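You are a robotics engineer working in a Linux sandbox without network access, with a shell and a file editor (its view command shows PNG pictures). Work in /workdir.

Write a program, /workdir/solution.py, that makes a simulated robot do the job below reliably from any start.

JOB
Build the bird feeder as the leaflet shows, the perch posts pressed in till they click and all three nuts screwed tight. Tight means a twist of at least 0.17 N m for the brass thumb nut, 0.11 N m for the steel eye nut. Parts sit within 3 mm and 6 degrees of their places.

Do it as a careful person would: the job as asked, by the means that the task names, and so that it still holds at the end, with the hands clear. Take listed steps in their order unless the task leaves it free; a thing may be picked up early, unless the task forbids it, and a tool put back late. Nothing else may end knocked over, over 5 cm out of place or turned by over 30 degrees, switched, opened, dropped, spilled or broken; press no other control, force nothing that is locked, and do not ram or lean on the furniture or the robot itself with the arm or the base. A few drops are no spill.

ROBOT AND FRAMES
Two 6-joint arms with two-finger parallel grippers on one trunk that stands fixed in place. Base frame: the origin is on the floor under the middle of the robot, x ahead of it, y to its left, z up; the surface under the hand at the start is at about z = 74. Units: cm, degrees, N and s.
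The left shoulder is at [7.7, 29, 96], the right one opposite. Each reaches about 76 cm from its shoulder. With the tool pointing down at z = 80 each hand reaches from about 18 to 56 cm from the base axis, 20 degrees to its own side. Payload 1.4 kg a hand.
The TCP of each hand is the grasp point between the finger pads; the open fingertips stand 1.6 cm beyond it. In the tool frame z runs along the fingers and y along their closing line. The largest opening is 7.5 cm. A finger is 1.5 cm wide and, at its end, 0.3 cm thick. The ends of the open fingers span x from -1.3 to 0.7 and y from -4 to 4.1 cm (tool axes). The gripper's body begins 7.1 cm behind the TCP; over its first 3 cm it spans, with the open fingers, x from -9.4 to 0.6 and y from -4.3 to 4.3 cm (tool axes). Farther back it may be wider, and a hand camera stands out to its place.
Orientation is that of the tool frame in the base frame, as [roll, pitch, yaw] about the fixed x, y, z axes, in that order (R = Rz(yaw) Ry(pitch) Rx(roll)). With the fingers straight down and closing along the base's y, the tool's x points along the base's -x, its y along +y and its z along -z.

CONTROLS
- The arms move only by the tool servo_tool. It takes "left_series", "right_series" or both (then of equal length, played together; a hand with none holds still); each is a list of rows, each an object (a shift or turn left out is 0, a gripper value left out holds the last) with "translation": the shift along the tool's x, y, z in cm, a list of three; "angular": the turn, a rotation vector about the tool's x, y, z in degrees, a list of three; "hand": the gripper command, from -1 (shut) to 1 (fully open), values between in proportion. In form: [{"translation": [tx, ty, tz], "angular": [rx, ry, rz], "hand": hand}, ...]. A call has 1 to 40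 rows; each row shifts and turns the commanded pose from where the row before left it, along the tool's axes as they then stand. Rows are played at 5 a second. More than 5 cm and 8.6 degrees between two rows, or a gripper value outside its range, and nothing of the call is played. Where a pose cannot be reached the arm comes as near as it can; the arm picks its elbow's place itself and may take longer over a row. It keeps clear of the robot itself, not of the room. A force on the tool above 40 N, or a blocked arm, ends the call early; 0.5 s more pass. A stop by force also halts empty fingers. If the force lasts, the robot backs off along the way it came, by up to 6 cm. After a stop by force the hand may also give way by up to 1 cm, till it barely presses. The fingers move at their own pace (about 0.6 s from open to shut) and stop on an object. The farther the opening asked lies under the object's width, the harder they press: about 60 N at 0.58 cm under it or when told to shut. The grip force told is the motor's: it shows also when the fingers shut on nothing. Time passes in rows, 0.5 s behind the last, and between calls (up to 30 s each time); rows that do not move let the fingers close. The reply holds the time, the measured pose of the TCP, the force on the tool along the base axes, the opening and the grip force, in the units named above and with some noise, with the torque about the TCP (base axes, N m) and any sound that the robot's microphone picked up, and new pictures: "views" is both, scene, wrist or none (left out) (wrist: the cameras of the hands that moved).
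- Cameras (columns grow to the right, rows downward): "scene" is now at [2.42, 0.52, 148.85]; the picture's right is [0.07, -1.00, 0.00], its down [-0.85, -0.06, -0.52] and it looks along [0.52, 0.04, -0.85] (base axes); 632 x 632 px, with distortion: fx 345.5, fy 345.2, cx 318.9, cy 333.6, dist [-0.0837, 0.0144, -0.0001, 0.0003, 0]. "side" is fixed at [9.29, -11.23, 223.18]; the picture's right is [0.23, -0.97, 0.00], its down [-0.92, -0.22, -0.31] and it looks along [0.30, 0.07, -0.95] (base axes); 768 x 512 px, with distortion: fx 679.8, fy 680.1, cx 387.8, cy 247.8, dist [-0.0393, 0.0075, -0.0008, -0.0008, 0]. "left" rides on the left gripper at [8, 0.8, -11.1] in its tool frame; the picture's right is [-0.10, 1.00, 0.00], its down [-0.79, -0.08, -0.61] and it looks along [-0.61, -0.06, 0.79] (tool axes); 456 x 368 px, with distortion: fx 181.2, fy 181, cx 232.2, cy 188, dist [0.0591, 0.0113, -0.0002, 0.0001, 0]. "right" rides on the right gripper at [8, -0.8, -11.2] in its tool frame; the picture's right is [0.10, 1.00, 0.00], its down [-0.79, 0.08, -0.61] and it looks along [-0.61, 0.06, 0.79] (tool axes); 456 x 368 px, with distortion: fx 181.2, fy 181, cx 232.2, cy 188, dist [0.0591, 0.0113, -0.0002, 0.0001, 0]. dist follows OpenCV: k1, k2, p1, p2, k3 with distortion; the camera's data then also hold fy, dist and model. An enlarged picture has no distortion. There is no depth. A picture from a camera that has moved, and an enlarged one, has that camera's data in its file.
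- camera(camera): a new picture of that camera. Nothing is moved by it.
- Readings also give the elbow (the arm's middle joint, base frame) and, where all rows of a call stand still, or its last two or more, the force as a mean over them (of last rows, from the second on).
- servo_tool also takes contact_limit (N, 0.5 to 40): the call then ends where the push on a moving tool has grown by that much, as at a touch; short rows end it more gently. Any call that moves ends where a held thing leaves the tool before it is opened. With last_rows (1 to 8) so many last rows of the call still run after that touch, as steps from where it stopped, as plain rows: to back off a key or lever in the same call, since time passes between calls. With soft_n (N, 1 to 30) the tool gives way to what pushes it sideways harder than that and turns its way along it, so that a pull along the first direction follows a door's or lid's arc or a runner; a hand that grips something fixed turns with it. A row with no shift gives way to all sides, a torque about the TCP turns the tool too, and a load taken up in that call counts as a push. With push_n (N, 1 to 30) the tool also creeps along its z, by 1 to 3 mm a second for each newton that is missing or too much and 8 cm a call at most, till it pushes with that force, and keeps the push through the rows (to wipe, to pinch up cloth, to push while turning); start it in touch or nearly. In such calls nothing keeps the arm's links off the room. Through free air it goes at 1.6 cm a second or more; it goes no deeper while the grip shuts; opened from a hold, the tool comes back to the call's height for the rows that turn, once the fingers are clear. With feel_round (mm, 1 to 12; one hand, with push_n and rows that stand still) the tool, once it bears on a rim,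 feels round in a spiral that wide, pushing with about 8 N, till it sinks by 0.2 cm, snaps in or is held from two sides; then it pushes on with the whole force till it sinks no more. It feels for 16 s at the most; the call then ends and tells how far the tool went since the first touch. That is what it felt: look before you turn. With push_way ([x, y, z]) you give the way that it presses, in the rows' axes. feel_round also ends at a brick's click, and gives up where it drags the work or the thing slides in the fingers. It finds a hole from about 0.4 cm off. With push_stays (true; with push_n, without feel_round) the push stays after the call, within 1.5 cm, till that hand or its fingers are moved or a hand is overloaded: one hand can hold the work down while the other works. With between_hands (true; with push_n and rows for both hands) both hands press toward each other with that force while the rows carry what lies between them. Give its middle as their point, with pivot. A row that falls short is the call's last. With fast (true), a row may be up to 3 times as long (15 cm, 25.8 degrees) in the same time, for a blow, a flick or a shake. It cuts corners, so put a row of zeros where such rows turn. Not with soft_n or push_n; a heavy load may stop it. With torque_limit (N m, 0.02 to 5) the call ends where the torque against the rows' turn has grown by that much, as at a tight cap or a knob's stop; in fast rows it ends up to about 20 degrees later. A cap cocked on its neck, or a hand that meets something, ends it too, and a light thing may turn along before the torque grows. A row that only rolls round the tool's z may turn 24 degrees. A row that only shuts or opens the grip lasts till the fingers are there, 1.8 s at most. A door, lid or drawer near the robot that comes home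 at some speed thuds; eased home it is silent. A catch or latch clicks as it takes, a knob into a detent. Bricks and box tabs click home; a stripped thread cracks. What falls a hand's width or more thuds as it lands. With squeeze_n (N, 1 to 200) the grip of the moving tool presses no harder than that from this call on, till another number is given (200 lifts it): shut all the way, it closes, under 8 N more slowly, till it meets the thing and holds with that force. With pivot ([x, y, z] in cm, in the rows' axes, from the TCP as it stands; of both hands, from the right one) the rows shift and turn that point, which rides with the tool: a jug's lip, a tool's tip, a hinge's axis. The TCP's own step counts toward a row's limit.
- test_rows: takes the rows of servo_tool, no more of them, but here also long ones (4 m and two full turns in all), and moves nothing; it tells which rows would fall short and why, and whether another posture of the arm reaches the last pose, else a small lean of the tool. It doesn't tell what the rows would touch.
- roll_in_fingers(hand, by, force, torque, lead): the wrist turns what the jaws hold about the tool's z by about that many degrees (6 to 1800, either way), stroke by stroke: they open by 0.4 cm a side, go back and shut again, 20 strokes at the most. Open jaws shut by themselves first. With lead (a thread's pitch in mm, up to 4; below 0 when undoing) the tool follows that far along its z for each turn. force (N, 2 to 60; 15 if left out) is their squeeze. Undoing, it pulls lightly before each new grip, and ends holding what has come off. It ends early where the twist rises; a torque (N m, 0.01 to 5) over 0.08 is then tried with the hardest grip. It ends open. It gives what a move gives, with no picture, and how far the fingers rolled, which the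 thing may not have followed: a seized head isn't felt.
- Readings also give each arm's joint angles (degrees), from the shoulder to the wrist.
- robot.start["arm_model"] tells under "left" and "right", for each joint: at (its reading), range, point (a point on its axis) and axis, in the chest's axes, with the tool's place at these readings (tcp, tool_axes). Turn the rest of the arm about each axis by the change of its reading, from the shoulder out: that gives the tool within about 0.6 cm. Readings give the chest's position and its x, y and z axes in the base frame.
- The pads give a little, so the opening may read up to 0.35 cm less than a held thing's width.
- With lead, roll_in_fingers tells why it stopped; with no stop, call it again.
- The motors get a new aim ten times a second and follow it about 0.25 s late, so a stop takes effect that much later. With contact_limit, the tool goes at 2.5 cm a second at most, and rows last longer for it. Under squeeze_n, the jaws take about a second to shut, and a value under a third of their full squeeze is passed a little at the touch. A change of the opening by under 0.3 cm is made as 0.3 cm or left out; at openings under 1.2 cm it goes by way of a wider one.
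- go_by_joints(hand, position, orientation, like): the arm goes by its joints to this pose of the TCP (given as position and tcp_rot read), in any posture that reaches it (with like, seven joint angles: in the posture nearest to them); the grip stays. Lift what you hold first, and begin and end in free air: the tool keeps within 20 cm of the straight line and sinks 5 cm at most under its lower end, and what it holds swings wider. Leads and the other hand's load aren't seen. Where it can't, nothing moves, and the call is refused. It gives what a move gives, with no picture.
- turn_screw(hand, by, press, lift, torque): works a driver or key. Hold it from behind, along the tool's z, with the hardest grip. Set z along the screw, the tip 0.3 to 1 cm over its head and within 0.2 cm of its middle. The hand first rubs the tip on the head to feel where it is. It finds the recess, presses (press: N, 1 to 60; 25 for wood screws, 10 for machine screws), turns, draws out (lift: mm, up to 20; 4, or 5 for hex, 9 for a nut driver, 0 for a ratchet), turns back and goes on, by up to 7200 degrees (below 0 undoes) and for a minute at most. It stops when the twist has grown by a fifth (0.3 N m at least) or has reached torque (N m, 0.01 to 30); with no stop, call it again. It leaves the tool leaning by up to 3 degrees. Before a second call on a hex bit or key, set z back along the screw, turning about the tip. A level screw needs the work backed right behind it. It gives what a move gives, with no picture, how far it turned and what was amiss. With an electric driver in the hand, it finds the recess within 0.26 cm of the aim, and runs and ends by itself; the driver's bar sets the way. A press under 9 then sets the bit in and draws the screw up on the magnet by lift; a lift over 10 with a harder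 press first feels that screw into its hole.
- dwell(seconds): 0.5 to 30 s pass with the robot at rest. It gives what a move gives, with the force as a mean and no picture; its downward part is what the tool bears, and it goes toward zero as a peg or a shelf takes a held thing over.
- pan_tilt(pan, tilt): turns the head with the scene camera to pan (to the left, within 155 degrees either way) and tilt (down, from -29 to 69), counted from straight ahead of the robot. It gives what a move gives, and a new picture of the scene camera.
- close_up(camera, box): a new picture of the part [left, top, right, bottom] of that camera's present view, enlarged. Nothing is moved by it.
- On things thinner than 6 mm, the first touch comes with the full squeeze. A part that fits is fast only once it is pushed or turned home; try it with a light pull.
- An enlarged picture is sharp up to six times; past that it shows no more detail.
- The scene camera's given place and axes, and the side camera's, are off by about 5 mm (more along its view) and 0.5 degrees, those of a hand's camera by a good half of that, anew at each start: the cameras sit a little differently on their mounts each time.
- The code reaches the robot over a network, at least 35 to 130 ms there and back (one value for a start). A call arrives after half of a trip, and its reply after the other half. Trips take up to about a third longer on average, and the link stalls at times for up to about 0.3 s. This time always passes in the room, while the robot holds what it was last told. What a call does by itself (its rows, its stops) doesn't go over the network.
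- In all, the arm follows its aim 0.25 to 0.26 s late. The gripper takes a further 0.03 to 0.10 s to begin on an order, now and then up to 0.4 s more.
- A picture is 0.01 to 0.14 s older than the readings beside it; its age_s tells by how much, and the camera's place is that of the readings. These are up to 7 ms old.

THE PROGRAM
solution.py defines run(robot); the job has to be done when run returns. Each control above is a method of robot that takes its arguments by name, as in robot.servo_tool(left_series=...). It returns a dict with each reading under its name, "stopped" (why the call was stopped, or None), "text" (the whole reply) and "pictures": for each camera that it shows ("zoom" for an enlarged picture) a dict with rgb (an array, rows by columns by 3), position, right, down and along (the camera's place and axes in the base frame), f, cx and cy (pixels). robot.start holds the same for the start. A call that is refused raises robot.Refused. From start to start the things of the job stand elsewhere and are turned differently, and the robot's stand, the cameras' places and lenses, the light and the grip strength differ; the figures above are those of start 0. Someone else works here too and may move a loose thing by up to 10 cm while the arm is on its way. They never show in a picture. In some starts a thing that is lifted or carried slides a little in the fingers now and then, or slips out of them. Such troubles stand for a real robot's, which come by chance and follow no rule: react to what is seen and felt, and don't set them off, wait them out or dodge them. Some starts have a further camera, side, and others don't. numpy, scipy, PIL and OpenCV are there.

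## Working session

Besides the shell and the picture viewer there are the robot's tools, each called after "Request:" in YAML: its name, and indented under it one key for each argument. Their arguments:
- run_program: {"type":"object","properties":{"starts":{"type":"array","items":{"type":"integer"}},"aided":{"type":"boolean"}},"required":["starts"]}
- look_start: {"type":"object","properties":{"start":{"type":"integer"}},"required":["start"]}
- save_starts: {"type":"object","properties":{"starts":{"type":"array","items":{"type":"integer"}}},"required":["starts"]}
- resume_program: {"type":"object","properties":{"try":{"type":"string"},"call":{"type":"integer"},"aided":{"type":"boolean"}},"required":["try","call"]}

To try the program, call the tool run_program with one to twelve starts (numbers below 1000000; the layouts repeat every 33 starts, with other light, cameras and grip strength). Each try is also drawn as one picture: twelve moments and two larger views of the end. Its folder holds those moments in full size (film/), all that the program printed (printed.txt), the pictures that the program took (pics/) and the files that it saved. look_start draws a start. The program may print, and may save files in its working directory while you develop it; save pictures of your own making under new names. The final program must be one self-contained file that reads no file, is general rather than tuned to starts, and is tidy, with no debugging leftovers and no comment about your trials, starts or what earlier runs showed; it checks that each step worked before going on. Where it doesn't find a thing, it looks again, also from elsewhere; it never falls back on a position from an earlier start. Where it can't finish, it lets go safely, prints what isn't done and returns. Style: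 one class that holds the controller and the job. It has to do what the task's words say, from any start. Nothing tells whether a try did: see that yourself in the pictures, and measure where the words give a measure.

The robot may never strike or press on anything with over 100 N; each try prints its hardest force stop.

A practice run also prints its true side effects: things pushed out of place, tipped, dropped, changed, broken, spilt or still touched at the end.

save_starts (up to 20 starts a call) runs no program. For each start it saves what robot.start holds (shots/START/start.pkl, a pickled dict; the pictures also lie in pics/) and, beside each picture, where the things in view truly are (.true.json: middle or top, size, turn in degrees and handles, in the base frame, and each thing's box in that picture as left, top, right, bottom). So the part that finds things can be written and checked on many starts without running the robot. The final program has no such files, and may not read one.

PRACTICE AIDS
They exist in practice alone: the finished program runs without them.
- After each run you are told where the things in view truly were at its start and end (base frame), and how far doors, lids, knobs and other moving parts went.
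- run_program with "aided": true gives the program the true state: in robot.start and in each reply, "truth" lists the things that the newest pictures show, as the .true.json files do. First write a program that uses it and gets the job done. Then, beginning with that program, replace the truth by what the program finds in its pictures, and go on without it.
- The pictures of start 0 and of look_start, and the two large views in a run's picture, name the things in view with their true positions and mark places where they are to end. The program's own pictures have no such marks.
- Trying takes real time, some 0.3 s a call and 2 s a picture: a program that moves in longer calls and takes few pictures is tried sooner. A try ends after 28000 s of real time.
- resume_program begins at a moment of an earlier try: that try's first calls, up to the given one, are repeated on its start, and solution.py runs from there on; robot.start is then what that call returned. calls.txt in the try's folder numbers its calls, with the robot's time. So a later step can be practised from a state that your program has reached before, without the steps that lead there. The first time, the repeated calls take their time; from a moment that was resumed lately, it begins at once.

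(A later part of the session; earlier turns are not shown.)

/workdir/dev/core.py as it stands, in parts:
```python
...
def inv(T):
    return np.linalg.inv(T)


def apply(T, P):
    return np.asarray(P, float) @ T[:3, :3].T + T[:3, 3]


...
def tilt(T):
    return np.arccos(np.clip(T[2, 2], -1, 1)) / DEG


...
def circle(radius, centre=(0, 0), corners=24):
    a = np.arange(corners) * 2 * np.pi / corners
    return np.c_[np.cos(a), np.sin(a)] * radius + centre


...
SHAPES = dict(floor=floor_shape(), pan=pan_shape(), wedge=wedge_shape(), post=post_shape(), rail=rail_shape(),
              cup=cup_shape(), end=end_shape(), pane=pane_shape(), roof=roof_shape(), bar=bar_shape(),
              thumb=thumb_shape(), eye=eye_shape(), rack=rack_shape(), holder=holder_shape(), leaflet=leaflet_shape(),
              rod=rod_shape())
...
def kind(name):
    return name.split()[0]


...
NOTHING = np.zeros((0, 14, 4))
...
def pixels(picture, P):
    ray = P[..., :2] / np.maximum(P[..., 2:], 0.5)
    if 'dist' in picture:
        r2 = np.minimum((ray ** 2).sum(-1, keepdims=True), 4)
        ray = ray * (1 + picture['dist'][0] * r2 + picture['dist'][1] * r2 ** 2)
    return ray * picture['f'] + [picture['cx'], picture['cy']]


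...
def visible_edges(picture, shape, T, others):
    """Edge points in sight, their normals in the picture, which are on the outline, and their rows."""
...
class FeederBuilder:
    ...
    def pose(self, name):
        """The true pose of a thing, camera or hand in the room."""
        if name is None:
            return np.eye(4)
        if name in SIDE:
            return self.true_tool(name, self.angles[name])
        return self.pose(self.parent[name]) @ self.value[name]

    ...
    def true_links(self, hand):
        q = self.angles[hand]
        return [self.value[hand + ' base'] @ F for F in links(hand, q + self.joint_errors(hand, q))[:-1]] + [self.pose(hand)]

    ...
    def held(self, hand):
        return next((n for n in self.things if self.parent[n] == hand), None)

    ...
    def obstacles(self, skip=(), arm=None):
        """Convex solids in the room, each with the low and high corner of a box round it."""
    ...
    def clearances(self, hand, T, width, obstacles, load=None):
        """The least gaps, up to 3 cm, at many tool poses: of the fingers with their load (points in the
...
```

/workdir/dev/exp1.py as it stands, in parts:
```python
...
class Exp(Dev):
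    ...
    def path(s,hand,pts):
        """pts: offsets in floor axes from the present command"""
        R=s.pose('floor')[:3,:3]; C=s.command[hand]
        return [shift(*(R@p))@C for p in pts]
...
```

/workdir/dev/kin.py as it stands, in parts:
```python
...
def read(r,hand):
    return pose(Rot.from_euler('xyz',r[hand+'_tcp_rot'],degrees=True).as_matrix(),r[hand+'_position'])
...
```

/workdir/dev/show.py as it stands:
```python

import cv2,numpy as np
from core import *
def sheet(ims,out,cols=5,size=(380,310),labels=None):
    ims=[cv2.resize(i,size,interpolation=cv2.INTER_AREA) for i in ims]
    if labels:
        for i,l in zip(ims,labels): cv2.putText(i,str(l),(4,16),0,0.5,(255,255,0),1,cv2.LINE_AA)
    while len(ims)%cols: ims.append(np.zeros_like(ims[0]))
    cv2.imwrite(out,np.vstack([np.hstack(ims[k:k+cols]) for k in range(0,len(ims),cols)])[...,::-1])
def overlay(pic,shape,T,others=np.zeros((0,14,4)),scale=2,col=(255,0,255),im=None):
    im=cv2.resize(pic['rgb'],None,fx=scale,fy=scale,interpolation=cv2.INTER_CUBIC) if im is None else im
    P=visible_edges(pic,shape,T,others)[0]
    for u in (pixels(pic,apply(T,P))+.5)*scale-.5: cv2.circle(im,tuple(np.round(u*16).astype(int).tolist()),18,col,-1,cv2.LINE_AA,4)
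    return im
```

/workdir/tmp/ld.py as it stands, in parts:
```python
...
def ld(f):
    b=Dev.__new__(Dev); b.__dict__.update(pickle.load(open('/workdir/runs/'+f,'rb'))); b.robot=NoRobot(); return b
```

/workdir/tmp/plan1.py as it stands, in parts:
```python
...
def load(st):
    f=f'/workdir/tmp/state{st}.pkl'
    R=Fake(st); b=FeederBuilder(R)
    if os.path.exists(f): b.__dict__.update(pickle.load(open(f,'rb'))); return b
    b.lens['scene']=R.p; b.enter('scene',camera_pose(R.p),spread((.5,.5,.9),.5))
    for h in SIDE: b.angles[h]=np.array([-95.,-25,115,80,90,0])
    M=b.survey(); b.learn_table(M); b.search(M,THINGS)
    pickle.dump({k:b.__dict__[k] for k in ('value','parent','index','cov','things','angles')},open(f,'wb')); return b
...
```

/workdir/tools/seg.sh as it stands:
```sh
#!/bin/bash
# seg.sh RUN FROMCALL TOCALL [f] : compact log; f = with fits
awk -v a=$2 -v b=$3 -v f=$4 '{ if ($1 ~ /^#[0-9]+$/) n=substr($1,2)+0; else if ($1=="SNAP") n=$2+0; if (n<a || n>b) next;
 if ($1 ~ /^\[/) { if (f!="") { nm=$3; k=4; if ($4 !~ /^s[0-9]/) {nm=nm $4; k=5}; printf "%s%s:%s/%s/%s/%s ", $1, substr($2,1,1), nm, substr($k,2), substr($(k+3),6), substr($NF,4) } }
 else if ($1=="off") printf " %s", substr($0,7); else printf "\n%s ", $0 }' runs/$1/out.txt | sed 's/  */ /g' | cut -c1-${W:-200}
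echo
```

```bash
cd /workdir; cat tools/pics.py; grep probed runs/029_start10/out.txt | head -45; echo; grep probed runs/029_start6/out.txt | head -30; echo;  grep -E "probed|MOVE" runs/029_start8/out.txt | head -8;  grep -E "probed|MOVE" runs/029_start11/out.txt | head -10
```

```text
#!/usr/bin/env python3
"""pics.py [RUN] k1 k2 ... | a-b  -> tmp/a.jpg of the fit overlays"""
import sys,glob,os,cv2; sys.path.insert(0,'/workdir/dev')
from show import sheet
a=sys.argv[1:]; d=sorted(glob.glob('/workdir/runs/*_start*'))[-1]
if '_' in a[0]: d='/workdir/runs/'+a.pop(0)
fs=sorted(glob.glob(d+'/f0*.jpg')+glob.glob(d+'/f1*.jpg')+glob.glob(d+'/f2*.jpg')); out=[]
for x in a:
    lo,hi=(map(int,x.split('-')) if '-' in x else (int(x),int(x)))
    out+=[f for f in fs if lo<=int(f[-8:-4])<=hi] or [f for f in fs if int(f[-8:-4])<=lo][-1:]
n=len(out); cols=1 if n==1 else 2 if n<=4 else 3 if n<=9 else 4 if n<=16 else 5
w={1:800,2:600,3:450,4:360,5:300}[cols]
if os.path.exists('/workdir/tmp/a.jpg'): os.remove('/workdir/tmp/a.jpg')
sheet([cv2.imread(f)[...,::-1] for f in out],'/workdir/tmp/a.jpg',cols,(w,int(w*.8)),[f[-8:-4] for f in out])
#70 67s probed 0.07 [0.9, -2.3, 4.7] [0.09, -0.1, -0.01]
#77 76s probed 0.54 [-0.8, 2.2, -0.7] [-0.01, -0.03, -0.04]
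#109 121s probed 0.49 [-1.4, 0.7, 5.7] [-0.04, -0.15, -0.01]
#117 130s probed 0.49 [1.7, 2.1, 6.1] [-0.03, -0.14, 0.01]
#124 136s probed 0.19 [-0.7, 0.7, 4.1] [-0.12, 0.06, 0.03]
#132 146s probed 0.41 [-0.3, 0.1, 5.2] [-0.16, 0.12, 0.05]
#139 155s probed 0.05 [-0.2, 0.6, 6.7] [-0.13, -0.08, 0.0]
#146 161s probed 0.48 [-1.3, -0.5, 6.3] [-0.07, -0.11, -0.05]
#153 170s probed 0.09 [1.7, 1.1, 6.0] [-0.11, -0.1, -0.03]
#161 180s probed 0.22 [-1.4, -1.0, 7.9] [-0.09, 0.1, 0.0]
#168 185s probed 0.08 [0.5, 0.6, 7.3] [-0.03, -0.06, 0.02]
#176 195s probed 0.55 [-2.8, -1.4, 1.9] [0.0, -0.08, 0.07]
#207 224s probed 0.34 [-1.8, -0.4, 10.3] [0.01, -0.17, 0.02]
#213 232s probed 0.23 [0.7, 1.1, 8.0] [-0.09, 0.06, 0.04]
#219 237s probed 0.27 [-0.4, 0.5, 3.9] [0.02, -0.05, 0.01]
#226 246s probed 0.3 [0.4, 1.0, 4.6] [0.13, -0.1, -0.02]
#233 254s probed 0.35 [0.8, 0.2, 8.1] [-0.05, 0.04, -0.01]
#238 258s probed 0.33 [-0.9, -1.4, 7.9] [0.04, 0.04, -0.02]
#244 266s probed 0.28 [1.4, 1.6, 7.0] [-0.05, -0.14, 0.02]
#250 274s probed 0.28 [0.9, 0.8, 5.8] [0.0, -0.05, -0.03]
#256 278s probed 0.35 [-1.9, 0.2, 4.4] [0.16, -0.06, -0.01]
#261 286s probed 0.25 [0.6, 2.2, 5.5] [-0.15, -0.07, -0.03]
#268 294s probed 0.31 [1.2, 0.7, 8.4] [-0.04, 0.1, -0.01]
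#275 300s probed 0.37 [-2.3, -2.3, 7.7] [0.05, 0.08, 0.15]
#304 333s probed 0.43 [-2.2, -0.8, 4.3] [-0.02, -0.06, -0.01]
#311 342s probed 0.48 [-0.9, -1.2, 5.0] [-0.04, -0.13, 0.01]
#319 348s probed 0.51 [-0.1, 1.6, 7.8] [-0.04, -0.16, 0.02]
#325 357s probed 0.47 [-0.1, 0.3, 4.7] [0.0, -0.01, -0.03]
#332 366s probed -0.02 [0.0, 0.0, 11.8] [-0.02, -0.12, 0.01]
#340 372s probed 0.46 [-0.3, -0.2, 6.4] [-0.16, -0.01, 0.01]
#346 380s probed 0.2 [0.8, 0.9, 4.4] [-0.12, 0.08, 0.03]
#352 388s probed 0.28 [-0.3, -1.6, 4.7] [-0.03, -0.1, 0.02]
#359 394s probed 0.34 [-1.8, -1.7, 9.9] [0.09, -0.18, -0.01]
#366 402s probed 0.3 [-2.1, -1.7, 6.8] [0.17, -0.14, -0.05]
#372 410s probed 0.28 [-1.6, -0.9, 4.4] [-0.06, -0.09, -0.02]
#378 415s probed 0.31 [-1.8, -1.2, 6.1] [-0.03, -0.15, -0.02]
#427 464s probed 0.44 [-1.2, -1.0, 4.2] [-0.18, 0.02, 0.03]
#434 472s probed 0.53 [0.5, 0.7, 2.9] [-0.01, -0.06, -0.03]
#489 535s probed 0.62 [-0.4, -0.2, 1.2] [-0.04, 0.05, -0.02]
#558 610s probed 0.61 [-1.1, 0.1, 0.5] [0.06, -0.01, 0.01]
#632 714s probed 0.51 [1.0, 0.8, 4.0] [0.05, 0.04, 0.02]
#641 725s probed 0.53 [-1.0, -0.1, 3.5] [0.04, 0.01, 0.0]
#797 904s probed 0.61 [0.9, 0.3, 1.4] [0.0, -0.02, 0.03]

#119 137s probed 0.27 [-1.4, 1.8, 7.2] [0.02, 0.14, -0.03]
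#127 148s probed 0.26 [-3.1, 3.5, 10.0] [0.15, 0.16, -0.05]
#135 155s probed 0.75 [-0.8, 1.3, -0.5] [-0.01, 0.02, -0.04]
#167 202s probed 0.59 [-1.9, 0.0, 0.0] [0.03, 0.04, -0.01]
#217 269s probed 0.17 [-1.1, 1.8, 5.3] [0.06, -0.06, 0.01]
#225 280s probed 0.2 [2.3, 0.5, 8.3] [0.88, 0.3, -0.18]
#234 288s probed 0.22 [-3.1, 1.3, 7.2] [0.28, -0.08, 0.11]
#242 298s probed 0.23 [-1.0, 2.0, 4.1] [0.08, 0.09, -0.02]
#250 309s probed 0.2 [-0.9, 1.2, 6.4] [0.4, 0.18, -0.1]
#258 316s probed 0.17 [2.8, 1.3, 6.3] [0.4, 0.01, 0.02]
#267 328s probed 0.24 [-0.8, 3.1, 7.0] [0.07, 0.08, 0.0]
#275 338s probed 0.19 [3.4, 2.6, 3.6] [0.04, 0.05, -0.03]
#284 347s probed 0.21 [-3.4, 2.5, 6.5] [0.38, -0.13, 0.29]
#292 357s probed 0.21 [1.7, 0.9, 5.9] [0.31, 0.11, -0.01]
#300 368s probed 0.2 [-3.6, 1.3, 6.0] [0.04, -0.11, 0.4]
#308 375s probed 0.17 [2.4, 1.6, 4.4] [0.03, 0.06, -0.04]
#363 428s probed 0.01 [2.0, 0.5, 6.4] [0.58, -0.03, 0.08]
#371 438s probed 0.09 [-2.6, 2.0, 5.5] [0.47, 0.19, -0.12]
#379 446s probed 0.1 [-2.2, 2.5, 6.3] [0.07, 0.16, -0.03]
#387 456s probed 0.11 [1.1, 1.6, 6.1] [0.03, 0.15, -0.04]
#395 467s probed 0.08 [-1.6, 1.8, 4.9] [0.01, 0.07, 0.04]
#402 473s probed 0.11 [1.7, 1.0, 3.8] [0.09, 0.1, 0.1]
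#410 483s probed 0.07 [0.0, 2.4, 5.4] [0.23, 0.15, -0.11]
#418 494s probed 0.14 [-1.6, 1.3, 6.7] [0.55, -0.08, 0.09]
#426 502s probed 0.16 [-3.5, 2.8, 7.3] [0.42, -0.21, 0.33]
#434 512s probed 0.19 [-3.8, 1.6, 8.6] [0.56, -0.19, 0.56]
#442 523s probed 0.2 [-3.9, 1.5, 9.4] [0.54, 0.2, -0.21]
#450 530s probed 0.16 [0.5, 0.0, 5.1] [0.06, 0.09, -0.04]
#510 588s probed 0.11 [-3.9, 1.4, 10.2] [1.09, -0.22, 0.37]
#517 597s probed 0.02 [0.2, 0.0, 5.1] [0.48, -0.06, 0.1]

#43 37s MOVE wedge left fit cost 2.3 w3.9 tilt 5 slant 0 to [42.61  3.38 75.17] grasp at [-3.6  0.   2.6]
#57 52s MOVE wedge right fit cost 2.5 w3.9 tilt 11 slant 0 to [42.7   3.36 75.18] grasp at [1.97 0.   2.62]
#78 85s probed 0.63 [0.1, 0.1, -1.0] [-0.05, -0.02, 0.01]
#84 88s MOVE pan 1 right fit cost 1.9 w4.0 tilt 10 slant 0 to [37.79  3.48 75.07] grasp at [-3.82  0.    2.66]
#105 111s probed 0.55 [-0.4, -0.5, -0.2] [0.0, 0.02, -0.01]
#111 114s MOVE pan 2 right fit cost 1.9 w4.0 tilt 10 slant 0 to [47.58  3.16 75.  ] grasp at [-3.82  0.    2.66]
#133 142s probed 0.52 [-2.4, -1.0, 3.6] [0.0, -0.07, 0.01]
#140 144s MOVE post 1 right table cost 3.0 w1.6 tilt 0 slant 0 to [27.31  5.1  74.8 ] grasp at [0.   1.05 1.65]
#43 37s MOVE wedge right fit cost 2.4 w3.9 tilt 5 slant 0 to [43.45 -0.94 75.18] grasp at [-3.6  0.   2.6]
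#66 68s probed 0.61 [1.4, 1.6, -1.1] [-0.03, 0.04, 0.0]
#72 71s MOVE pan 2 right fit cost 1.8 w4.0 tilt 10 slant 0 to [48.29 -1.29 75.  ] grasp at [-2.32  0.    2.66]
#94 96s probed 0.47 [-0.6, 0.2, 4.1] [-0.01, 0.03, -0.06]
#101 105s probed 0.52 [-0.6, -0.3, 0.8] [0.03, 0.08, -0.01]
#107 108s MOVE pan 1 right fit cost 1.9 w4.0 tilt 10 slant 0 to [38.51 -0.6  75.11] grasp at [-3.82  0.    2.66]
#129 129s probed 0.42 [0.2, 1.3, 6.8] [-0.01, -0.11, 0.03]
#135 137s probed 0.54 [-0.9, -0.1, -0.5] [0.0, 0.0, -0.03]
#165 175s MOVE post 3 right table cost 3.0 w1.6 tilt 0 slant 0 to [ 40.3  -40.45  74.8 ] grasp at [0.   1.05 2.  ]
#181 188s MOVE post 3 right table cost 3.2 w1.6 tilt 5 slant 0 to [ 40.3  -40.45  74.8 ] grasp at [0.   1.05 1.74]
```

```bash
cd /workdir; python3 tools/pics.py 029_start10 46-57
```

```text
(no output)
```

View /workdir/tmp/a.jpg

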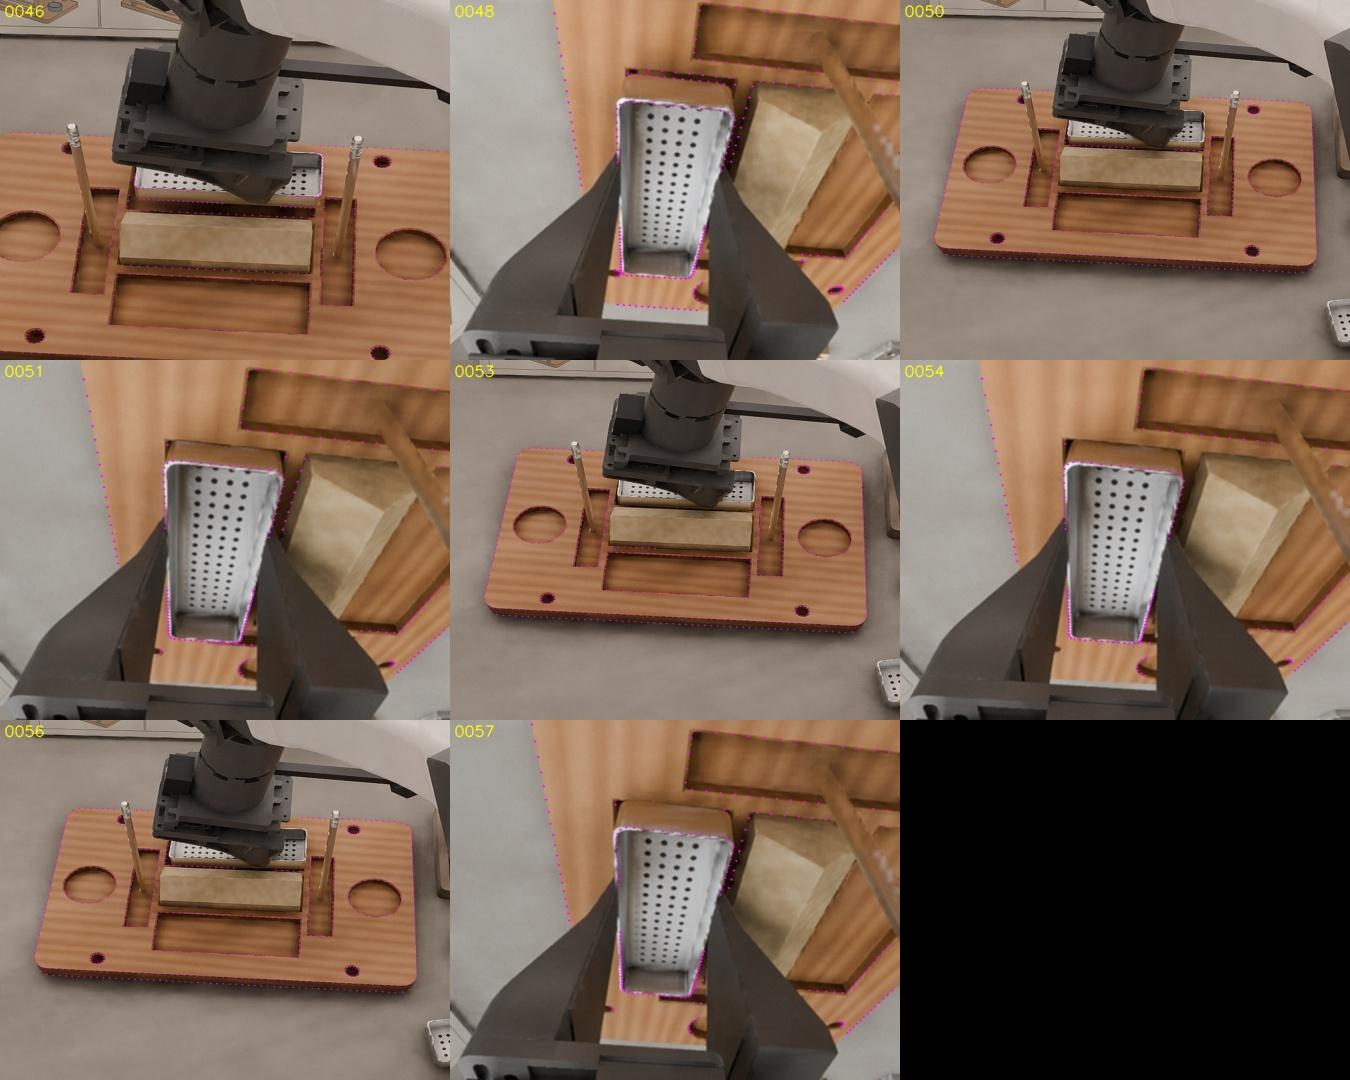

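```bash
cd /workdir; python3 tools/pics.py 029_start6 122-137; W=400 tools/seg.sh 029_start6 206 242 f
```

```text
#206 256s in hand [ 0.03 0. -0.01 -0.23 0.01 0.5 ] [120]s:floor/0.88/0.01/0 [121]s:floor/0.86/0.01/0 [122]l:ALL/0.62/0.11/1 [123]l:floor/0.87/0.07/1 [124]l:pan1/0.82/0.48/4 [125]s:floor/0.81/0.01/0 [126]s:pan1/0.83/0.40/27 [127]l:floor/0.76/0.16/5 [128]l:pan1/0.86/0.38/2 off [ 0.01 -0.01 1.1 0. -0.01 1.01] off [-0.13 -0.04 0.81 -0.14 -0.11 0.48] off [-0.15 -0. 0.75 -0.15 -0.07 0.37]
#217 269s probed 0.17 [-1.1, 1.8, 5.3] [0.06, -0.06, 0.01] [129]s:floor/0.87/0.01/0 [130]l:floor/0.82/0.29/16 [131]l:pan1/0.90/0.03/0 off [ 0.15 -0.04 0.75 0.15 -0.01 0.86] off [-0.13 -0.26 0.84 -0.13 -0.23 0.66] off [-0.17 -0.2 0.62 -0.17 -0.16 0.44]
#225 280s probed 0.2 [2.3, 0.5, 8.3] [0.88, 0.3, -0.18] [132]s:floor/0.87/0.02/0 [133]l:floor/0.75/0.14/4 [134]l:pan1/0.89/0.02/1 off [ 0.13 -0.08 0.86 0.13 -0.07 0.91] off [ 0.08 -0.03 0.53 0.08 -0.03 0.55] off [-0.04 0.06 0.57 -0.04 0.06 0.46] off [-0.18 0.02 0.67 -0.18 0.03 0.34]
#234 288s probed 0.22 [-3.1, 1.3, 7.2] [0.28, -0.08, 0.11] [135]s:floor/0.87/0.01/0 [136]l:floor/0.79/0.18/5 [137]l:pan1/0.89/0.01/0 off [ 0.13 -0.07 0.63 0.13 -0.04 0.78] off [ 0.09 -0.1 0.48 0.09 0.01 0.54] off [ 0.07 -0.08 0.51 0.07 0.03 0.49]
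#242 298s probed 0.23 [-1.0, 2.0, 4.1] [0.08, 0.09, -0.02] [138]s:floor/0.86/0.01/0 [139]l:floor/0.73/0.08/2 [140]l:pan1/0.86/0.01/0 off [ 0.03 -0.03 0.92 0.03 0.04 0.98] off [-0.31 -0.01 0.76 -0.31 0.07 0.59] off [-0.32 0. 0.62 -0.32 0.09 0.44]
```

View /workdir/tmp/a.jpg

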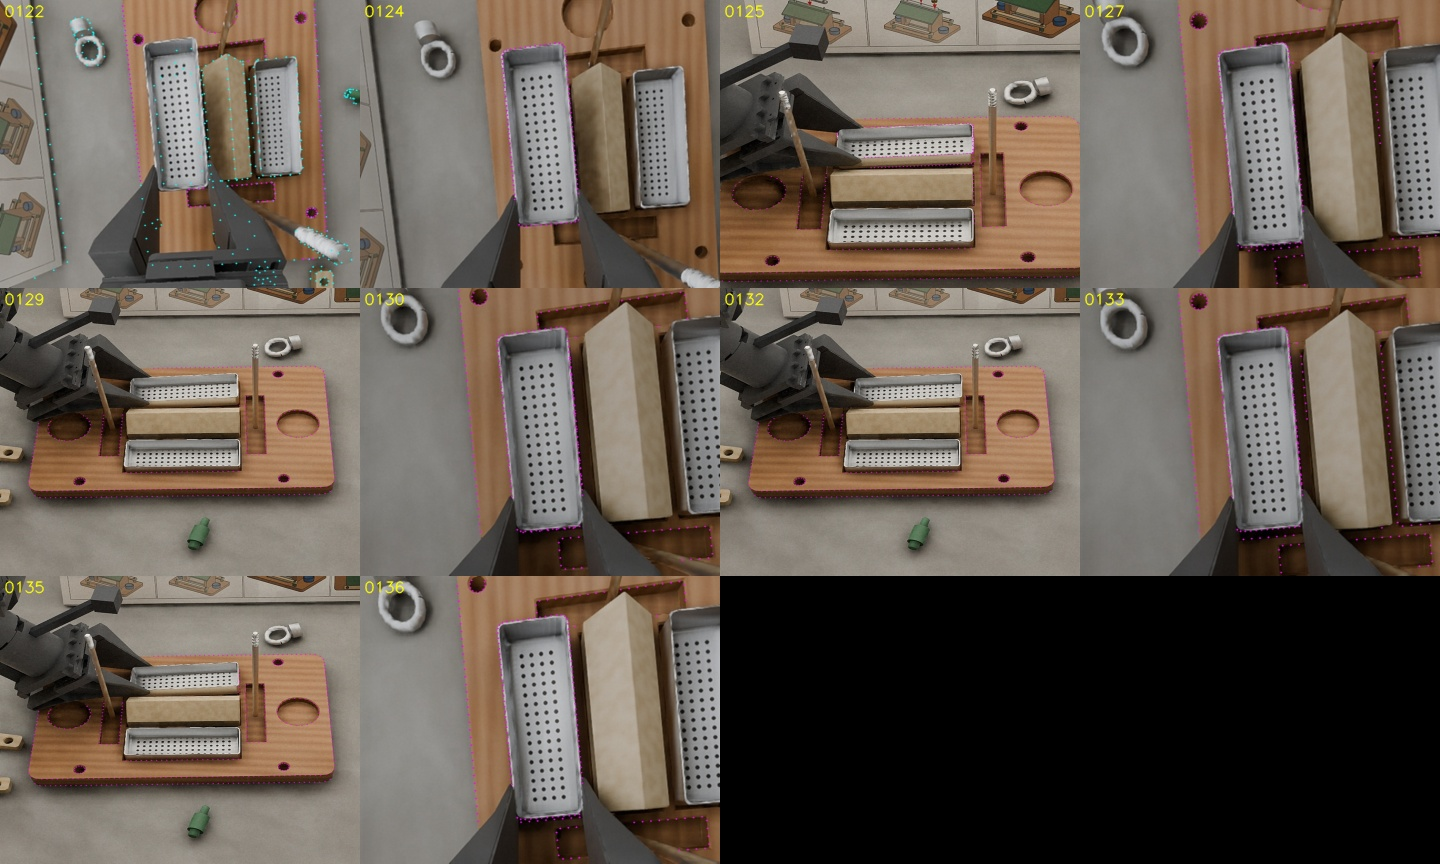

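```bash
cd /workdir; cat tmp/ld.py; ls runs/029_start6 | grep -v "^f0" | head -30; ls runs/029_start6/film
```

```text
import sys,pickle,time; sys.path.insert(0,'/workdir/dev')
from rig import *
class NoRobot:
    n=0;t=0
def ld(f):
    b=Dev.__new__(Dev); b.__dict__.update(pickle.load(open('/workdir/runs/'+f,'rb'))); b.robot=NoRobot(); return b
calls.txt
film
film.png
moves.txt
out.txt
pics
printed.txt
snap0043.pkl
snap0086.pkl
snap0141.pkl
snap0173.pkl
snap0311.pkl
snap0322.pkl
snap0453.pkl
snap0464.pkl
snap0599.pkl
solution.py
survey322.jpg
survey33.jpg
survey331.jpg
survey464.jpg
survey473.jpg
survey97.jpg
00_0s.png
01_23s.png
02_61s.png
03_82s.png
04_113s.png
05_155s.png
06_227s.png
07_282s.png
08_348s.png
09_429s.png
10_600s.png
11_690s.png
```

View /workdir/runs/029_start6/film.png

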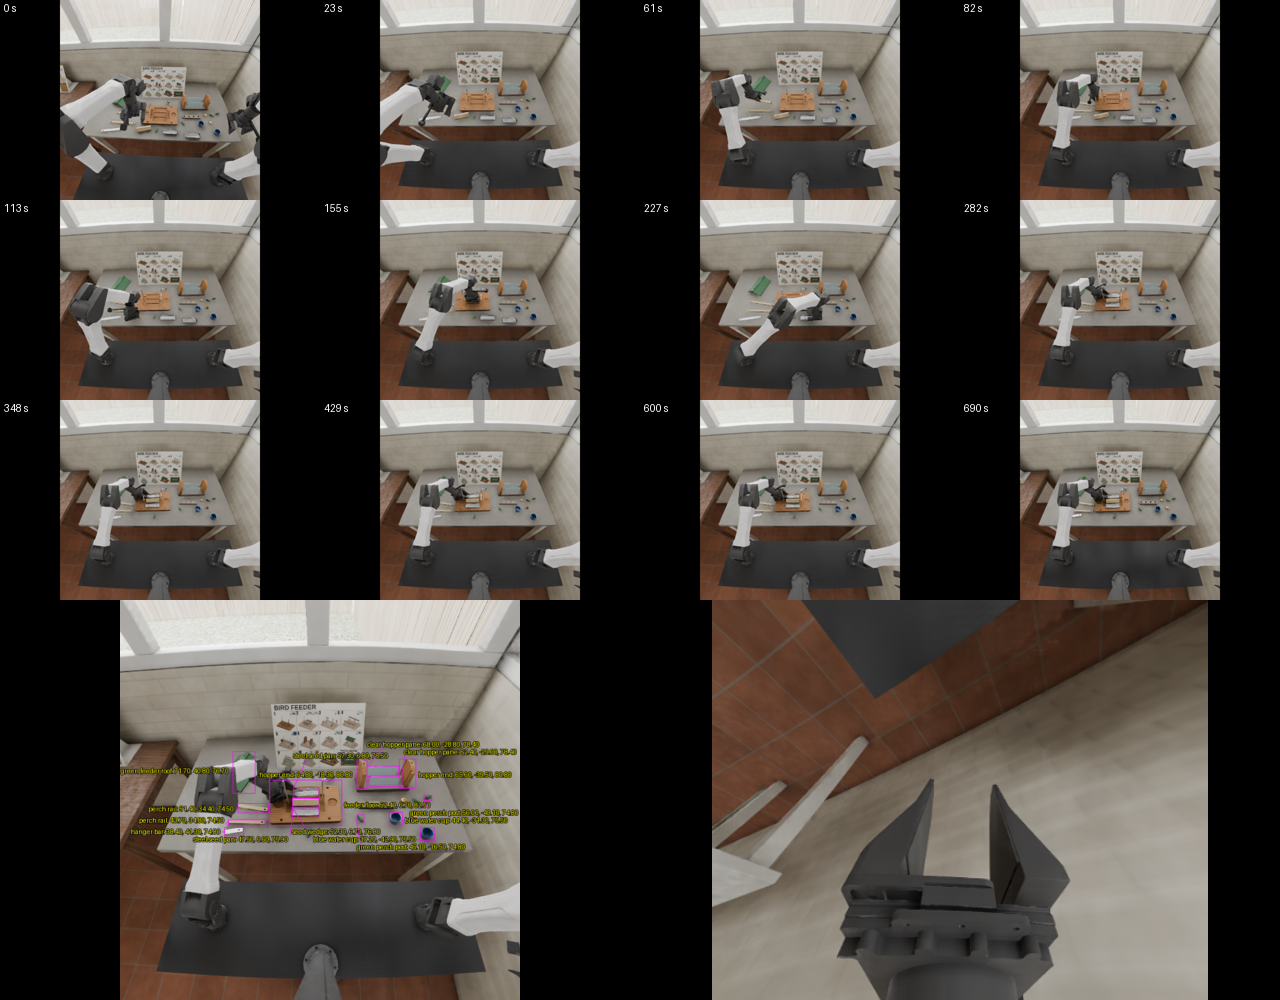

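```bash
cd /workdir; cat > tmp/q1.py <<'E'
exec(open('tmp/ld.py').read())
b=ld('029_start6/snap0599.pkl'); h='left'
T=b.pose(h); F=inv(b.pose('floor'))
print('tilt',180-tilt(T), b.width, b.angles[h]); print(F@T); print('pan',F@b.pose('pan 1'))
print('tips',apply(F@T,FINGER_CORNERS*[1,0,1]))
print('carriage',apply(F@T,CARRIAGE))
for link,c,_ in ARM_PIECES[h]:
    P=apply(F@b.true_links(h)[link],c); print(link,P[P[:,2].argmin()])
print(b.clearances(h,T[None],b.width[h],b.obstacles(['pan 1'])))
for n in b.things: print(n,np.round((F@b.pose(n))[:3,3],1))
E
python3 tmp/q1.py; ls runs/029_start6/pics | tail -8
```

```text
tilt 38.44213199349312 {'left': 3.92, 'right': 4.4} [ 5.95 67.92 60.92 43.58 51.88 97.89]
[[-0.78 -0.02 -0.62  4.8 ]
 [-0.01  1.   -0.01 -4.8 ]
 [ 0.62 -0.   -0.78  3.58]
 [ 0.    0.    0.    1.  ]]
pan [[ 1.   -0.03  0.02 -0.18]
 [ 0.03  1.   -0.   -4.93]
 [-0.02  0.    1.    1.7 ]
 [ 0.    0.    0.    1.  ]]
tips [[ 3.34 -4.83  2.7 ]
 [ 3.34 -4.83  2.7 ]
 [ 4.43 -4.82  1.83]
 [ 4.43 -4.82  1.83]
 [ 4.33 -4.81  3.95]
 [ 4.33 -4.81  3.95]
 [ 6.37 -4.78  2.34]
 [ 6.37 -4.78  2.34]
 [ 4.98 -4.8   4.77]
 [ 4.98 -4.8   4.77]
 [ 7.73 -4.75  2.6 ]
 [ 7.73 -4.75  2.6 ]
 [ 7.   -4.75  7.32]
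 [ 7.   -4.75  7.32]
 [12.02 -4.67  3.35]
 [12.02 -4.67  3.35]
 [ 8.24 -4.72  8.89]
 [ 8.24 -4.72  8.89]
 [14.2  -4.63  4.17]
 [14.2  -4.63  4.17]]
carriage [[ 17.75 -10.97   4.66]
 [ 16.07 -11.     2.54]
 [ 17.52   1.83   4.62]
 [ 15.84   1.79   2.5 ]
 [  9.83 -11.09  10.93]
 [  8.16 -11.13   8.82]
 [  9.6    1.71  10.89]
 [  7.93   1.67   8.77]]
1 [24.55 42.23 18.67]
1 [21.94 22.74 26.08]
2 [21.   15.72 28.19]
2 [19.16  1.19 20.9 ]
2 [18.57 -3.47 17.16]
3 [18.25 -6.29 10.95]
3 [18.9  -1.37 10.84]
6 [16.25 -4.59  5.35]
6 [13.72 -4.01 11.62]
6 [ 5.6  -2.8  16.69]
(array([0.11]), array([1.05]))
floor [-0.  0.  0.]
rod 1 [7.4 0.  0. ]
rod 2 [-7.4  0.   0. ]
leaflet [ -6.8 -21.3   0.2]
roof [ 33.5 -20.4  -0. ]
end 1 [-46.7 -12.    0.5]
rack [-36.  -11.9  -0.1]
end 2 [-25.4 -11.8   0.4]
pane 1 [-36.1  -9.1   0.5]
pane 2 [-36.  -14.7   0.5]
holder [-31.3   1.2  -0.2]
rail 1 [28.4  7.8 -0.2]
rail 2 [27.7  0.  -0.1]
wedge [-0.1 -0.   0.9]
cup 1 [-49.4  16.4  -0.4]
cup 2 [-37.9   8.9  -0.4]
post 1 [-0.8 15.9  0.4]
post 2 [-58.   -2.8   0.6]
post 3 [-24.1   9.6   0.5]
post 4 [-48.4  -1.5   0.6]
thumb 1 [-44.2  -0.7  -0.2]
thumb 2 [-47.1   7.3  -0.3]
pan 1 [-0.2 -4.9  1.7]
pan 2 [-0.1  4.9  1. ]
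bar [35.3 13.9 -0.3]
eye [-12.9 -15.3   1.2]
637_zoom.json
637_zoom.png
638_zoom.json
638_zoom.png
645_zoom.json
645_zoom.png
646_zoom.json
646_zoom.png
```

```bash
cd /workdir; sed -i 's/snap0599/snap0311/' tmp/q1.py; python3 tmp/q1.py | head -42; grep -n "in hand" runs/029_start6/out.txt; sed -n '/^20[6-9] /,/^226 /p' runs/029_start6/moves.txt | cut -c1-200 | head -40
```

```text
tilt 37.493092148809666 {'left': 3.92, 'right': 4.4} [ 5.75 71.64 52.49 50.35 52.65 94.86]
[[-0.79  0.01 -0.61  5.02]
 [ 0.01  1.   -0.   -4.79]
 [ 0.61 -0.01 -0.79  3.59]
 [ 0.    0.    0.    1.  ]]
pan [[ 1.   -0.    0.01  0.  ]
 [ 0.    1.    0.   -4.8 ]
 [-0.01 -0.    1.    1.58]
 [ 0.    0.    0.    1.  ]]
tips [[ 3.57 -4.78  2.68]
 [ 3.57 -4.78  2.68]
 [ 4.68 -4.8   1.83]
 [ 4.68 -4.8   1.83]
 [ 4.54 -4.78  3.95]
 [ 4.54 -4.78  3.95]
 [ 6.61 -4.81  2.37]
 [ 6.61 -4.81  2.37]
 [ 5.18 -4.78  4.79]
 [ 5.18 -4.78  4.79]
 [ 7.96 -4.81  2.66]
 [ 7.96 -4.81  2.66]
 [ 7.16 -4.78  7.37]
 [ 7.16 -4.78  7.37]
 [12.24 -4.84  3.48]
 [12.24 -4.84  3.48]
 [ 8.37 -4.78  8.96]
 [ 8.37 -4.78  8.96]
 [14.4  -4.85  4.34]
 [14.4  -4.85  4.34]]
carriage [[ 17.79 -11.27   4.89]
 [ 16.15 -11.27   2.75]
 [ 17.87   1.53   4.83]
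 [ 16.23   1.53   2.68]
 [  9.77 -11.18  11.04]
 [  8.13 -11.18   8.89]
 [  9.85   1.62  10.97]
 [  8.21   1.62   8.82]]
1 [24.   43.31 18.58]
1 [21.61 23.35 24.69]
2 [20.7  15.68 26.87]
2 [18.97  0.58 20.81]
2 [18.41 -4.37 17.47]
46:#56 56s in hand [ 0.01  0.01  0.09 -0.09 -0.16  0.  ]
104:#107 113s in hand [ 0.07  0.02 -0.07 -0.73  0.3   0.35]
151:#154 188s in hand [-0.09 -0.03  0.04  0.48 -0.19  0.06]
184:#185 233s in hand [ 0.   -0.   -0.01 -0.3  -0.4  -0.28]
199:#206 256s in hand [ 0.03  0.   -0.01 -0.23  0.01  0.5 ]
360:#353 415s in hand [ 0.06  0.01  0.08 -0.27 -0.18  0.97]
516:#497 571s in hand [ 0.06 -0.    0.05 -0.35  0.04  0.51]
208 259.2 (4.5) servo_tool {} rows[12] l p[57.76, 11.73, 82.54] F[2.7, 0.1, -1.0] M[-0.02, 0.05, 0.0] w3.92 f26.4
212 261.2 (1.4) servo_tool {} rows[3] l p[57.75, 11.4, 78.34] F[-1.8, -0.3, 1.3] M[0.06, 0.04, 0.02] w3.92 f25.8
215 262.5 (1.3) servo_tool {} rows[1] l p[57.89, 11.48, 78.14] F[-2.0, 0.7, -0.8] M[-0.01, 0.0, 0.03] w3.92 f26.7
216 267.6 (5.6) servo_tool {} rows[22] l p[57.98, 11.38, 77.63] F[-2.1, 1.0, 2.6] M[0.01, -0.08, 0.05] w3.92 f26.2
217 269.0 (2.4) servo_tool {} rows[4] l p[57.94, 11.37, 77.52] F[-1.1, 1.8, 5.3] M[0.06, -0.06, 0.01] w3.92 f26.1
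218 270.0 (1.2) servo_tool {} rows[2] l p[57.97, 11.37, 77.66] F[2.7, 0.2, 2.1] M[0.01, -0.04, -0.01] w3.92 f26.3
221 271.3 (1.2) servo_tool {} rows[1] l p[57.94, 11.42, 77.78] F[5.1, 1.3, -1.1] M[-0.01, 0.03, 0.01] w3.92 f26.7
222 272.1 (0.9) servo_tool {} rows[1] l p[57.86, 11.39, 77.88] F[-1.0, 1.3, -1.4] M[0.01, 0.02, 0.01] w3.92 f26.0
223 273.0 (1.1) servo_tool {} rows[1] l p[57.8, 11.34, 77.93] F[2.1, 0.0, -1.4] M[0.01, 0.03, -0.01] w3.92 f26.1
224 278.0 (5.6) servo_tool {} rows[22] l p[58.02, 11.11, 77.76] F[5.2, 0.0, 1.9] M[0.21, 0.14, -0.07] w3.92 f26.7
225 279.6 (1.8) servo_tool {} rows[5] l p[57.95, 11.07, 77.54] F[2.3, 0.5, 8.3] M[0.88, 0.3, -0.18] w3.92 f26.7
226 280.6 (1.2) servo_tool {} rows[2] l p[57.97, 11.09, 77.69] F[3.3, -0.2, 1.8] M[0.08, 0.12, -0.09] w3.92 f26.3
```

```bash
cd /workdir; cat > tmp/q1.py <<'E'
import sys
exec(open('tmp/ld.py').read())
b=ld(sys.argv[1]); h=sys.argv[2]; n=b.held(h)
T=b.pose(h); F=inv(b.pose('floor'))
print('tilt',180-tilt(T), b.width, b.angles[h],'reading',b.reading[h][:3,3],'true',T[:3,3]); print(F@T)
if n: print(n,F@b.pose(n)); print('tcp in part',inv(b.value[n])[:3,3])
P=apply(F@T,FINGER_CORNERS*[1,0,1]); print('tips',P[P[:,2].argmin()])
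P=apply(F@T,CARRIAGE); print('carriage',P[P[:,2].argmin()])
for link,c,_ in ARM_PIECES[h][-4:]:
    P=apply(F@b.true_links(h)[link],c); print(link,P[P[:,2].argmin()])
print(b.clearances(h,T[None],b.width[h],b.obstacles([n])))
E
python3 tmp/q1.py 029_start10/snap0278.pkl right;  W=600 tools/seg.sh 029_start10 182 240 f
```

```text
tilt 10.340230776662793 {'left': 4.34, 'right': 3.92} [ 42.14  42.6   91.37  38.55  82.86 -40.53] reading [37.3  -2.71 78.26] true [37.07 -3.2  78.33]
[[-0.98  0.01  0.18 -4.4 ]
 [ 0.    1.   -0.01  4.81]
 [-0.18 -0.01 -0.98  4.19]
 [ 0.    0.    0.    1.  ]]
pan 2 [[ 1.    0.   -0.   -0.46]
 [-0.    1.    0.    4.84]
 [ 0.   -0.    1.    1.51]
 [ 0.    0.    0.    1.  ]]
tcp in part [-3.93 -0.04  2.69]
tips [-4.7   4.79  2.51]
carriage [-6.15 11.3   9.98]
3 [-5.29  6.95 18.34]
6 [-5.02  4.94 12.72]
6 [-14.4    4.65  14.41]
6 [-15.98   5.25  13.05]
(array([0.54]), array([0.99]))

#182 198s left at [True] True 
SNAP 182 ('install', ('pan',)) t=198 wall 286 cpu 29 {'servo_tool': 164, 'pan_tilt': 2, 'close_up': 89} 
#182 198s MOVE pan 2 right fit cost 1.9 w4.0 tilt 10 slant 0 to [37.25 1.21 75.1 ] grasp at [-3.82 0. 2.66] [83]r:ALL/0.64/0.11/1 [84]r:floor/0.80/0.04/1 [85]r:pan2/0.66/0.17/7 [86]r:pan2/0.65/0.06/1 [87]r:pan2/0.66/0.09/2 
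#192 208s before closing [ 0.02 -0.04 0.04 -0. -0.01 0. ] [-0.6, -1.0, 0.7] 
#193 210s closed 3.92 3.96 [88]r:pan2/0.65/0.12/3 
#195 212s in hand [ 0.12 -0. -0.13 1.01 -0.2 0.03] [89]s:floor/0.83/0.02/0 [90]s:floor/0.85/0.01/0 [91]r:ALL/0.66/0.13/1 [92]r:floor/0.82/0.07/1 [93]r:pan2/0.66/0.04/1 [94]s:floor/0.79/0.02/0 [95]s:pan2/0.77/0.30/18 [96]r:floor/0.78/0.22/26 [97]r:pan2/0.76/0.07/3 off [-0.05 -0. 1. -0.05 0.02 0.95] off [ 0.18 -0.21 0.48 0.18 -0.19 0.55] off [ 0.18 -0.18 0.39 0.18 -0.16 0.39]
#207 224s probed 0.34 [-1.8, -0.4, 10.3] [0.01, -0.17, 0.02] [98]s:floor/0.86/0.19/2 [99]r:floor/0.74/0.06/2 [100]r:pan2/0.75/0.02/1 off [-0.08 0.02 0.99 -0.08 -0.04 0.95] off [ 0.09 -0.12 0.5 0.09 -0.11 0.51]
#213 232s probed 0.23 [0.7, 1.1, 8.0] [-0.09, 0.06, 0.04] [101]s:floor/0.86/0.00/0 [102]r:floor/0.80/0.09/4 [103]r:pan2/0.79/0.02/1 off [ 0.02 -0.08 1.05 0.02 0.01 1.05] off [ 0.04 -0.04 0.46 0.04 0.05 0.46]
#219 237s probed 0.27 [-0.4, 0.5, 3.9] [0.02, -0.05, 0.01] [104]s:floor/0.86/0.00/0 [105]r:floor/0.82/0.04/1 [106]r:pan2/0.76/0.01/0 off [-0.06 0.2 1.04 -0.06 0.06 1. ] off [ 0.21 -0.02 0.4 0.21 -0.2 0.46]
#226 246s probed 0.3 [0.4, 1.0, 4.6] [0.13, -0.1, -0.02] [107]s:floor/0.86/0.00/0 [108]r:floor/0.78/0.11/3 [109]r:pan2/0.77/0.05/2 off [ 0.09 -0.02 1.13 0.09 -0.1 1.15] off [-0.01 -0.07 0.37 -0.01 -0.15 0.38]
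#233 254s probed 0.35 [0.8, 0.2, 8.1] [-0.05, 0.04, -0.01] [110]s:floor/0.86/0.01/0 [111]r:floor/0.78/0.02/1 [112]r:pan2/0.76/0.01/0 off [ 0.07 -0.01 1.11 0.07 -0.17 1.11] off [ 0.05 0.1 0.4 0.05 -0.07 0.4 ]
#238 258s probed 0.33 [-0.9, -1.4, 7.9] [0.04, 0.04, -0.02] [113]s:floor/0.86/0.00/0 [114]r:floor/0.73/0.12/4 [115]r:pan2/0.77/0.02/1 off [ 0.12 -0.17 1.03 0.12 -0.32 1.01] off [ 0.16 -0.42 0.44 0.16 -0.56 0.46]
```

```bash
cd /workdir; python3 tools/pics.py 029_start10 87 88 94 96 99 102
```

```text
(no output)
```

View /workdir/tmp/a.jpg

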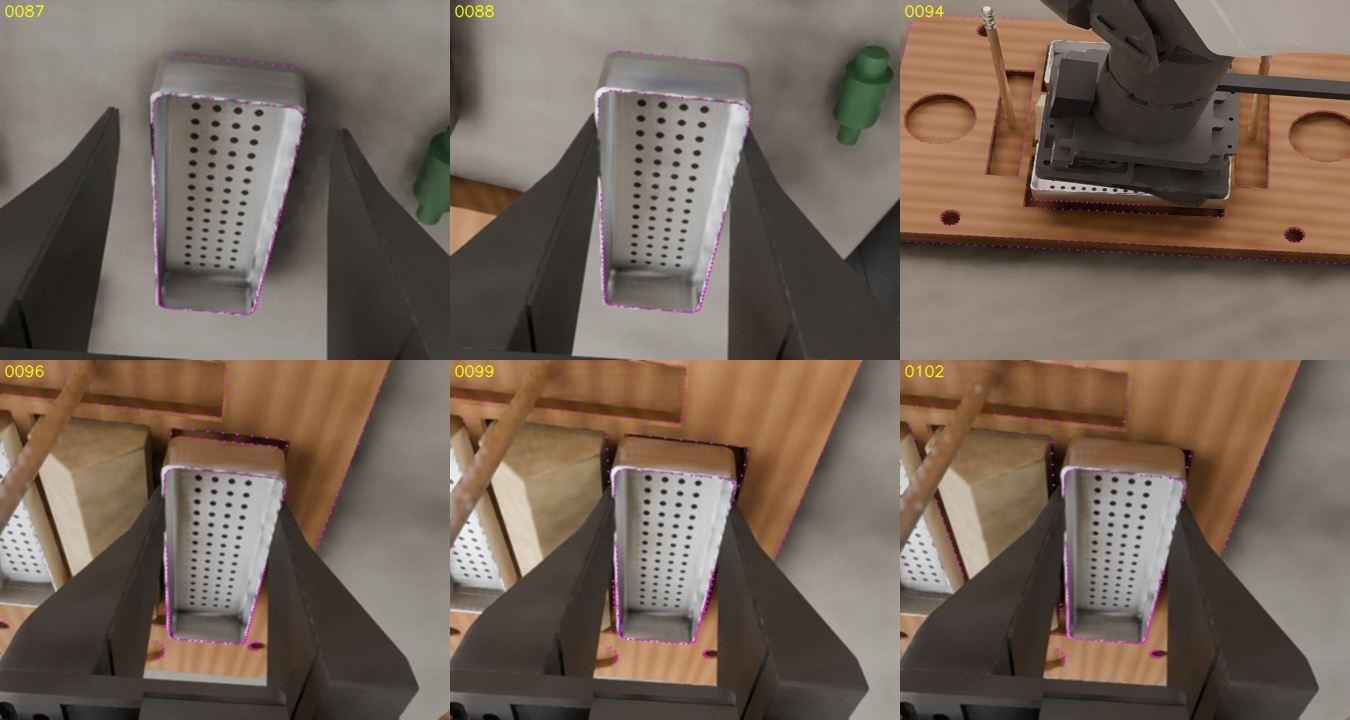

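```bash
cd /workdir; cat dev/show.py | head -40; cat dev/dims.py; ls runs/029_start10/*.pkl | wc -l; cat > tmp/q2.py <<'E'
import sys,pickle; sys.path.insert(0,'dev')
from core import *
from show import *
ims=[]
for f in sys.argv[1:]:
    d=pickle.load(open('runs/'+f,'rb')); p=d['pic']; n=d['name']; T=inv(d['view'])@d['poses'][n]
    print(p['rgb'].shape,p['f'])
    uv=pixels(p,apply(T,SHAPES[kind(n)]['corners'])); lo=np.maximum(uv.min(0)-15,0).astype(int); hi=(uv.max(0)+15).astype(int)
    k=3
    im=cv2.resize(p['rgb'],None,fx=k,fy=k,interpolation=cv2.INTER_CUBIC)
    P=visible_edges(p,SHAPES[kind(n)],T,NOTHING)[0]
    for u in pixels(p,apply(T,P)): cv2.circle(im,(int((u[0]+.5)*k),int((u[1]+.5)*k)),1,(255,0,255),-1)
    ims.append(im[lo[1]*k:hi[1]*k,lo[0]*k:hi[0]*k])
sheet(ims,'tmp/a.jpg',len(ims),(1500//len(ims),900))
E
python3 tmp/q2.py 029_start10/f0088.pkl 029_start10/f0096.pkl 029_start6/f0127.pkl
```

```text
import cv2,numpy as np
from core import *
def sheet(ims,out,cols=5,size=(380,310),labels=None):
    ims=[cv2.resize(i,size,interpolation=cv2.INTER_AREA) for i in ims]
    if labels:
        for i,l in zip(ims,labels): cv2.putText(i,str(l),(4,16),0,0.5,(255,255,0),1,cv2.LINE_AA)
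    while len(ims)%cols: ims.append(np.zeros_like(ims[0]))
    cv2.imwrite(out,np.vstack([np.hstack(ims[k:k+cols]) for k in range(0,len(ims),cols)])[...,::-1])
def overlay(pic,shape,T,others=np.zeros((0,14,4)),scale=2,col=(255,0,255),im=None):
    im=cv2.resize(pic['rgb'],None,fx=scale,fy=scale,interpolation=cv2.INTER_CUBIC) if im is None else im
    P=visible_edges(pic,shape,T,others)[0]
    for u in (pixels(pic,apply(T,P))+.5)*scale-.5: cv2.circle(im,tuple(np.round(u*16).astype(int).tolist()),18,col,-1,cv2.LINE_AA,4)
    return im
from core import *
import inspect
def defaults(fn): return {k:p.default for k,p in inspect.signature(fn).parameters.items()}
def fit_dims(fn,dims,free,views,sigs=(4,3,2,2,1.5,1.2,1.2),verbose=True):
    """views: dicts with pic,T,occ,(prior,T0)"""
    dims=dict(dims)
    for sg in sigs:
        m=fn(**dims); alt=[]
        for k in free:
            for eps in(1e-4,-1e-4):
                a=fn(**{**dims,k:dims[k]+eps})
                if len(a['edges'])==len(m['edges']): break
            alt.append((a['edges']-m['edges'])/eps)
        A=np.eye(len(free))/0.2**2; b=np.zeros(len(free)); back=[]; sc=[]
        for v in views:
            p=v['pic']; T=v['T']; P,n,_,i=visible_edges(p,m,T,v['occ'])
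            if len(P)<8: back.append(None); continue
            J=np.einsum('na,nai->ni',n,pixel_rates(p,T,P)); E=m['edges'][i]; side=unit(np.cross(E[:,3:6],unit(E[:,:3]-inv(T)[:3,3])))
            K=np.stack([((a[i,:3]+side*a[i,12:13])*J[:,:3]).sum(1) for a in alt],1)
            off,g=edge_peaks(p,pixels(p,apply(T,P)),n,int(3*sg+1)); w=g*np.exp(-0.5*(off/sg)**2); W=w.sum(1); y=(w*off).sum(1)/(W+1e-9); wt=W/(W+.25)*min(1,100/len(P))
            info=np.linalg.inv(v['prior']); e=delta(v['T0'],T)
            H=np.linalg.inv((J.T*wt)@J+info); B=(J.T*wt)@K; r=J.T@(wt*y)-info@e
            A+=(K.T*wt)@K-B.T@H@B; b+=K.T@(wt*y)-B.T@H@r; back.append((H,B,r)); sc.append(w.max(1).mean())
        x=np.linalg.solve(A,b)
        for k,d in zip(free,x): dims[k]+=float(d)
        for v,q in zip(views,back):
            if q: v['T']=v['T']@step(q[0]@(q[2]-q[1]@x))
    sd=np.sqrt(np.diag(np.linalg.inv(A)))
    if verbose: print('score',np.round(sc,2),' '.join('%s=%.3f(%.3f)'%(k,dims[k],s) for k,s in zip(free,sd)))
    return dims
110
(373, 456, 3) 518.8
(373, 456, 3) 411.2
(373, 456, 3) 321.4
```

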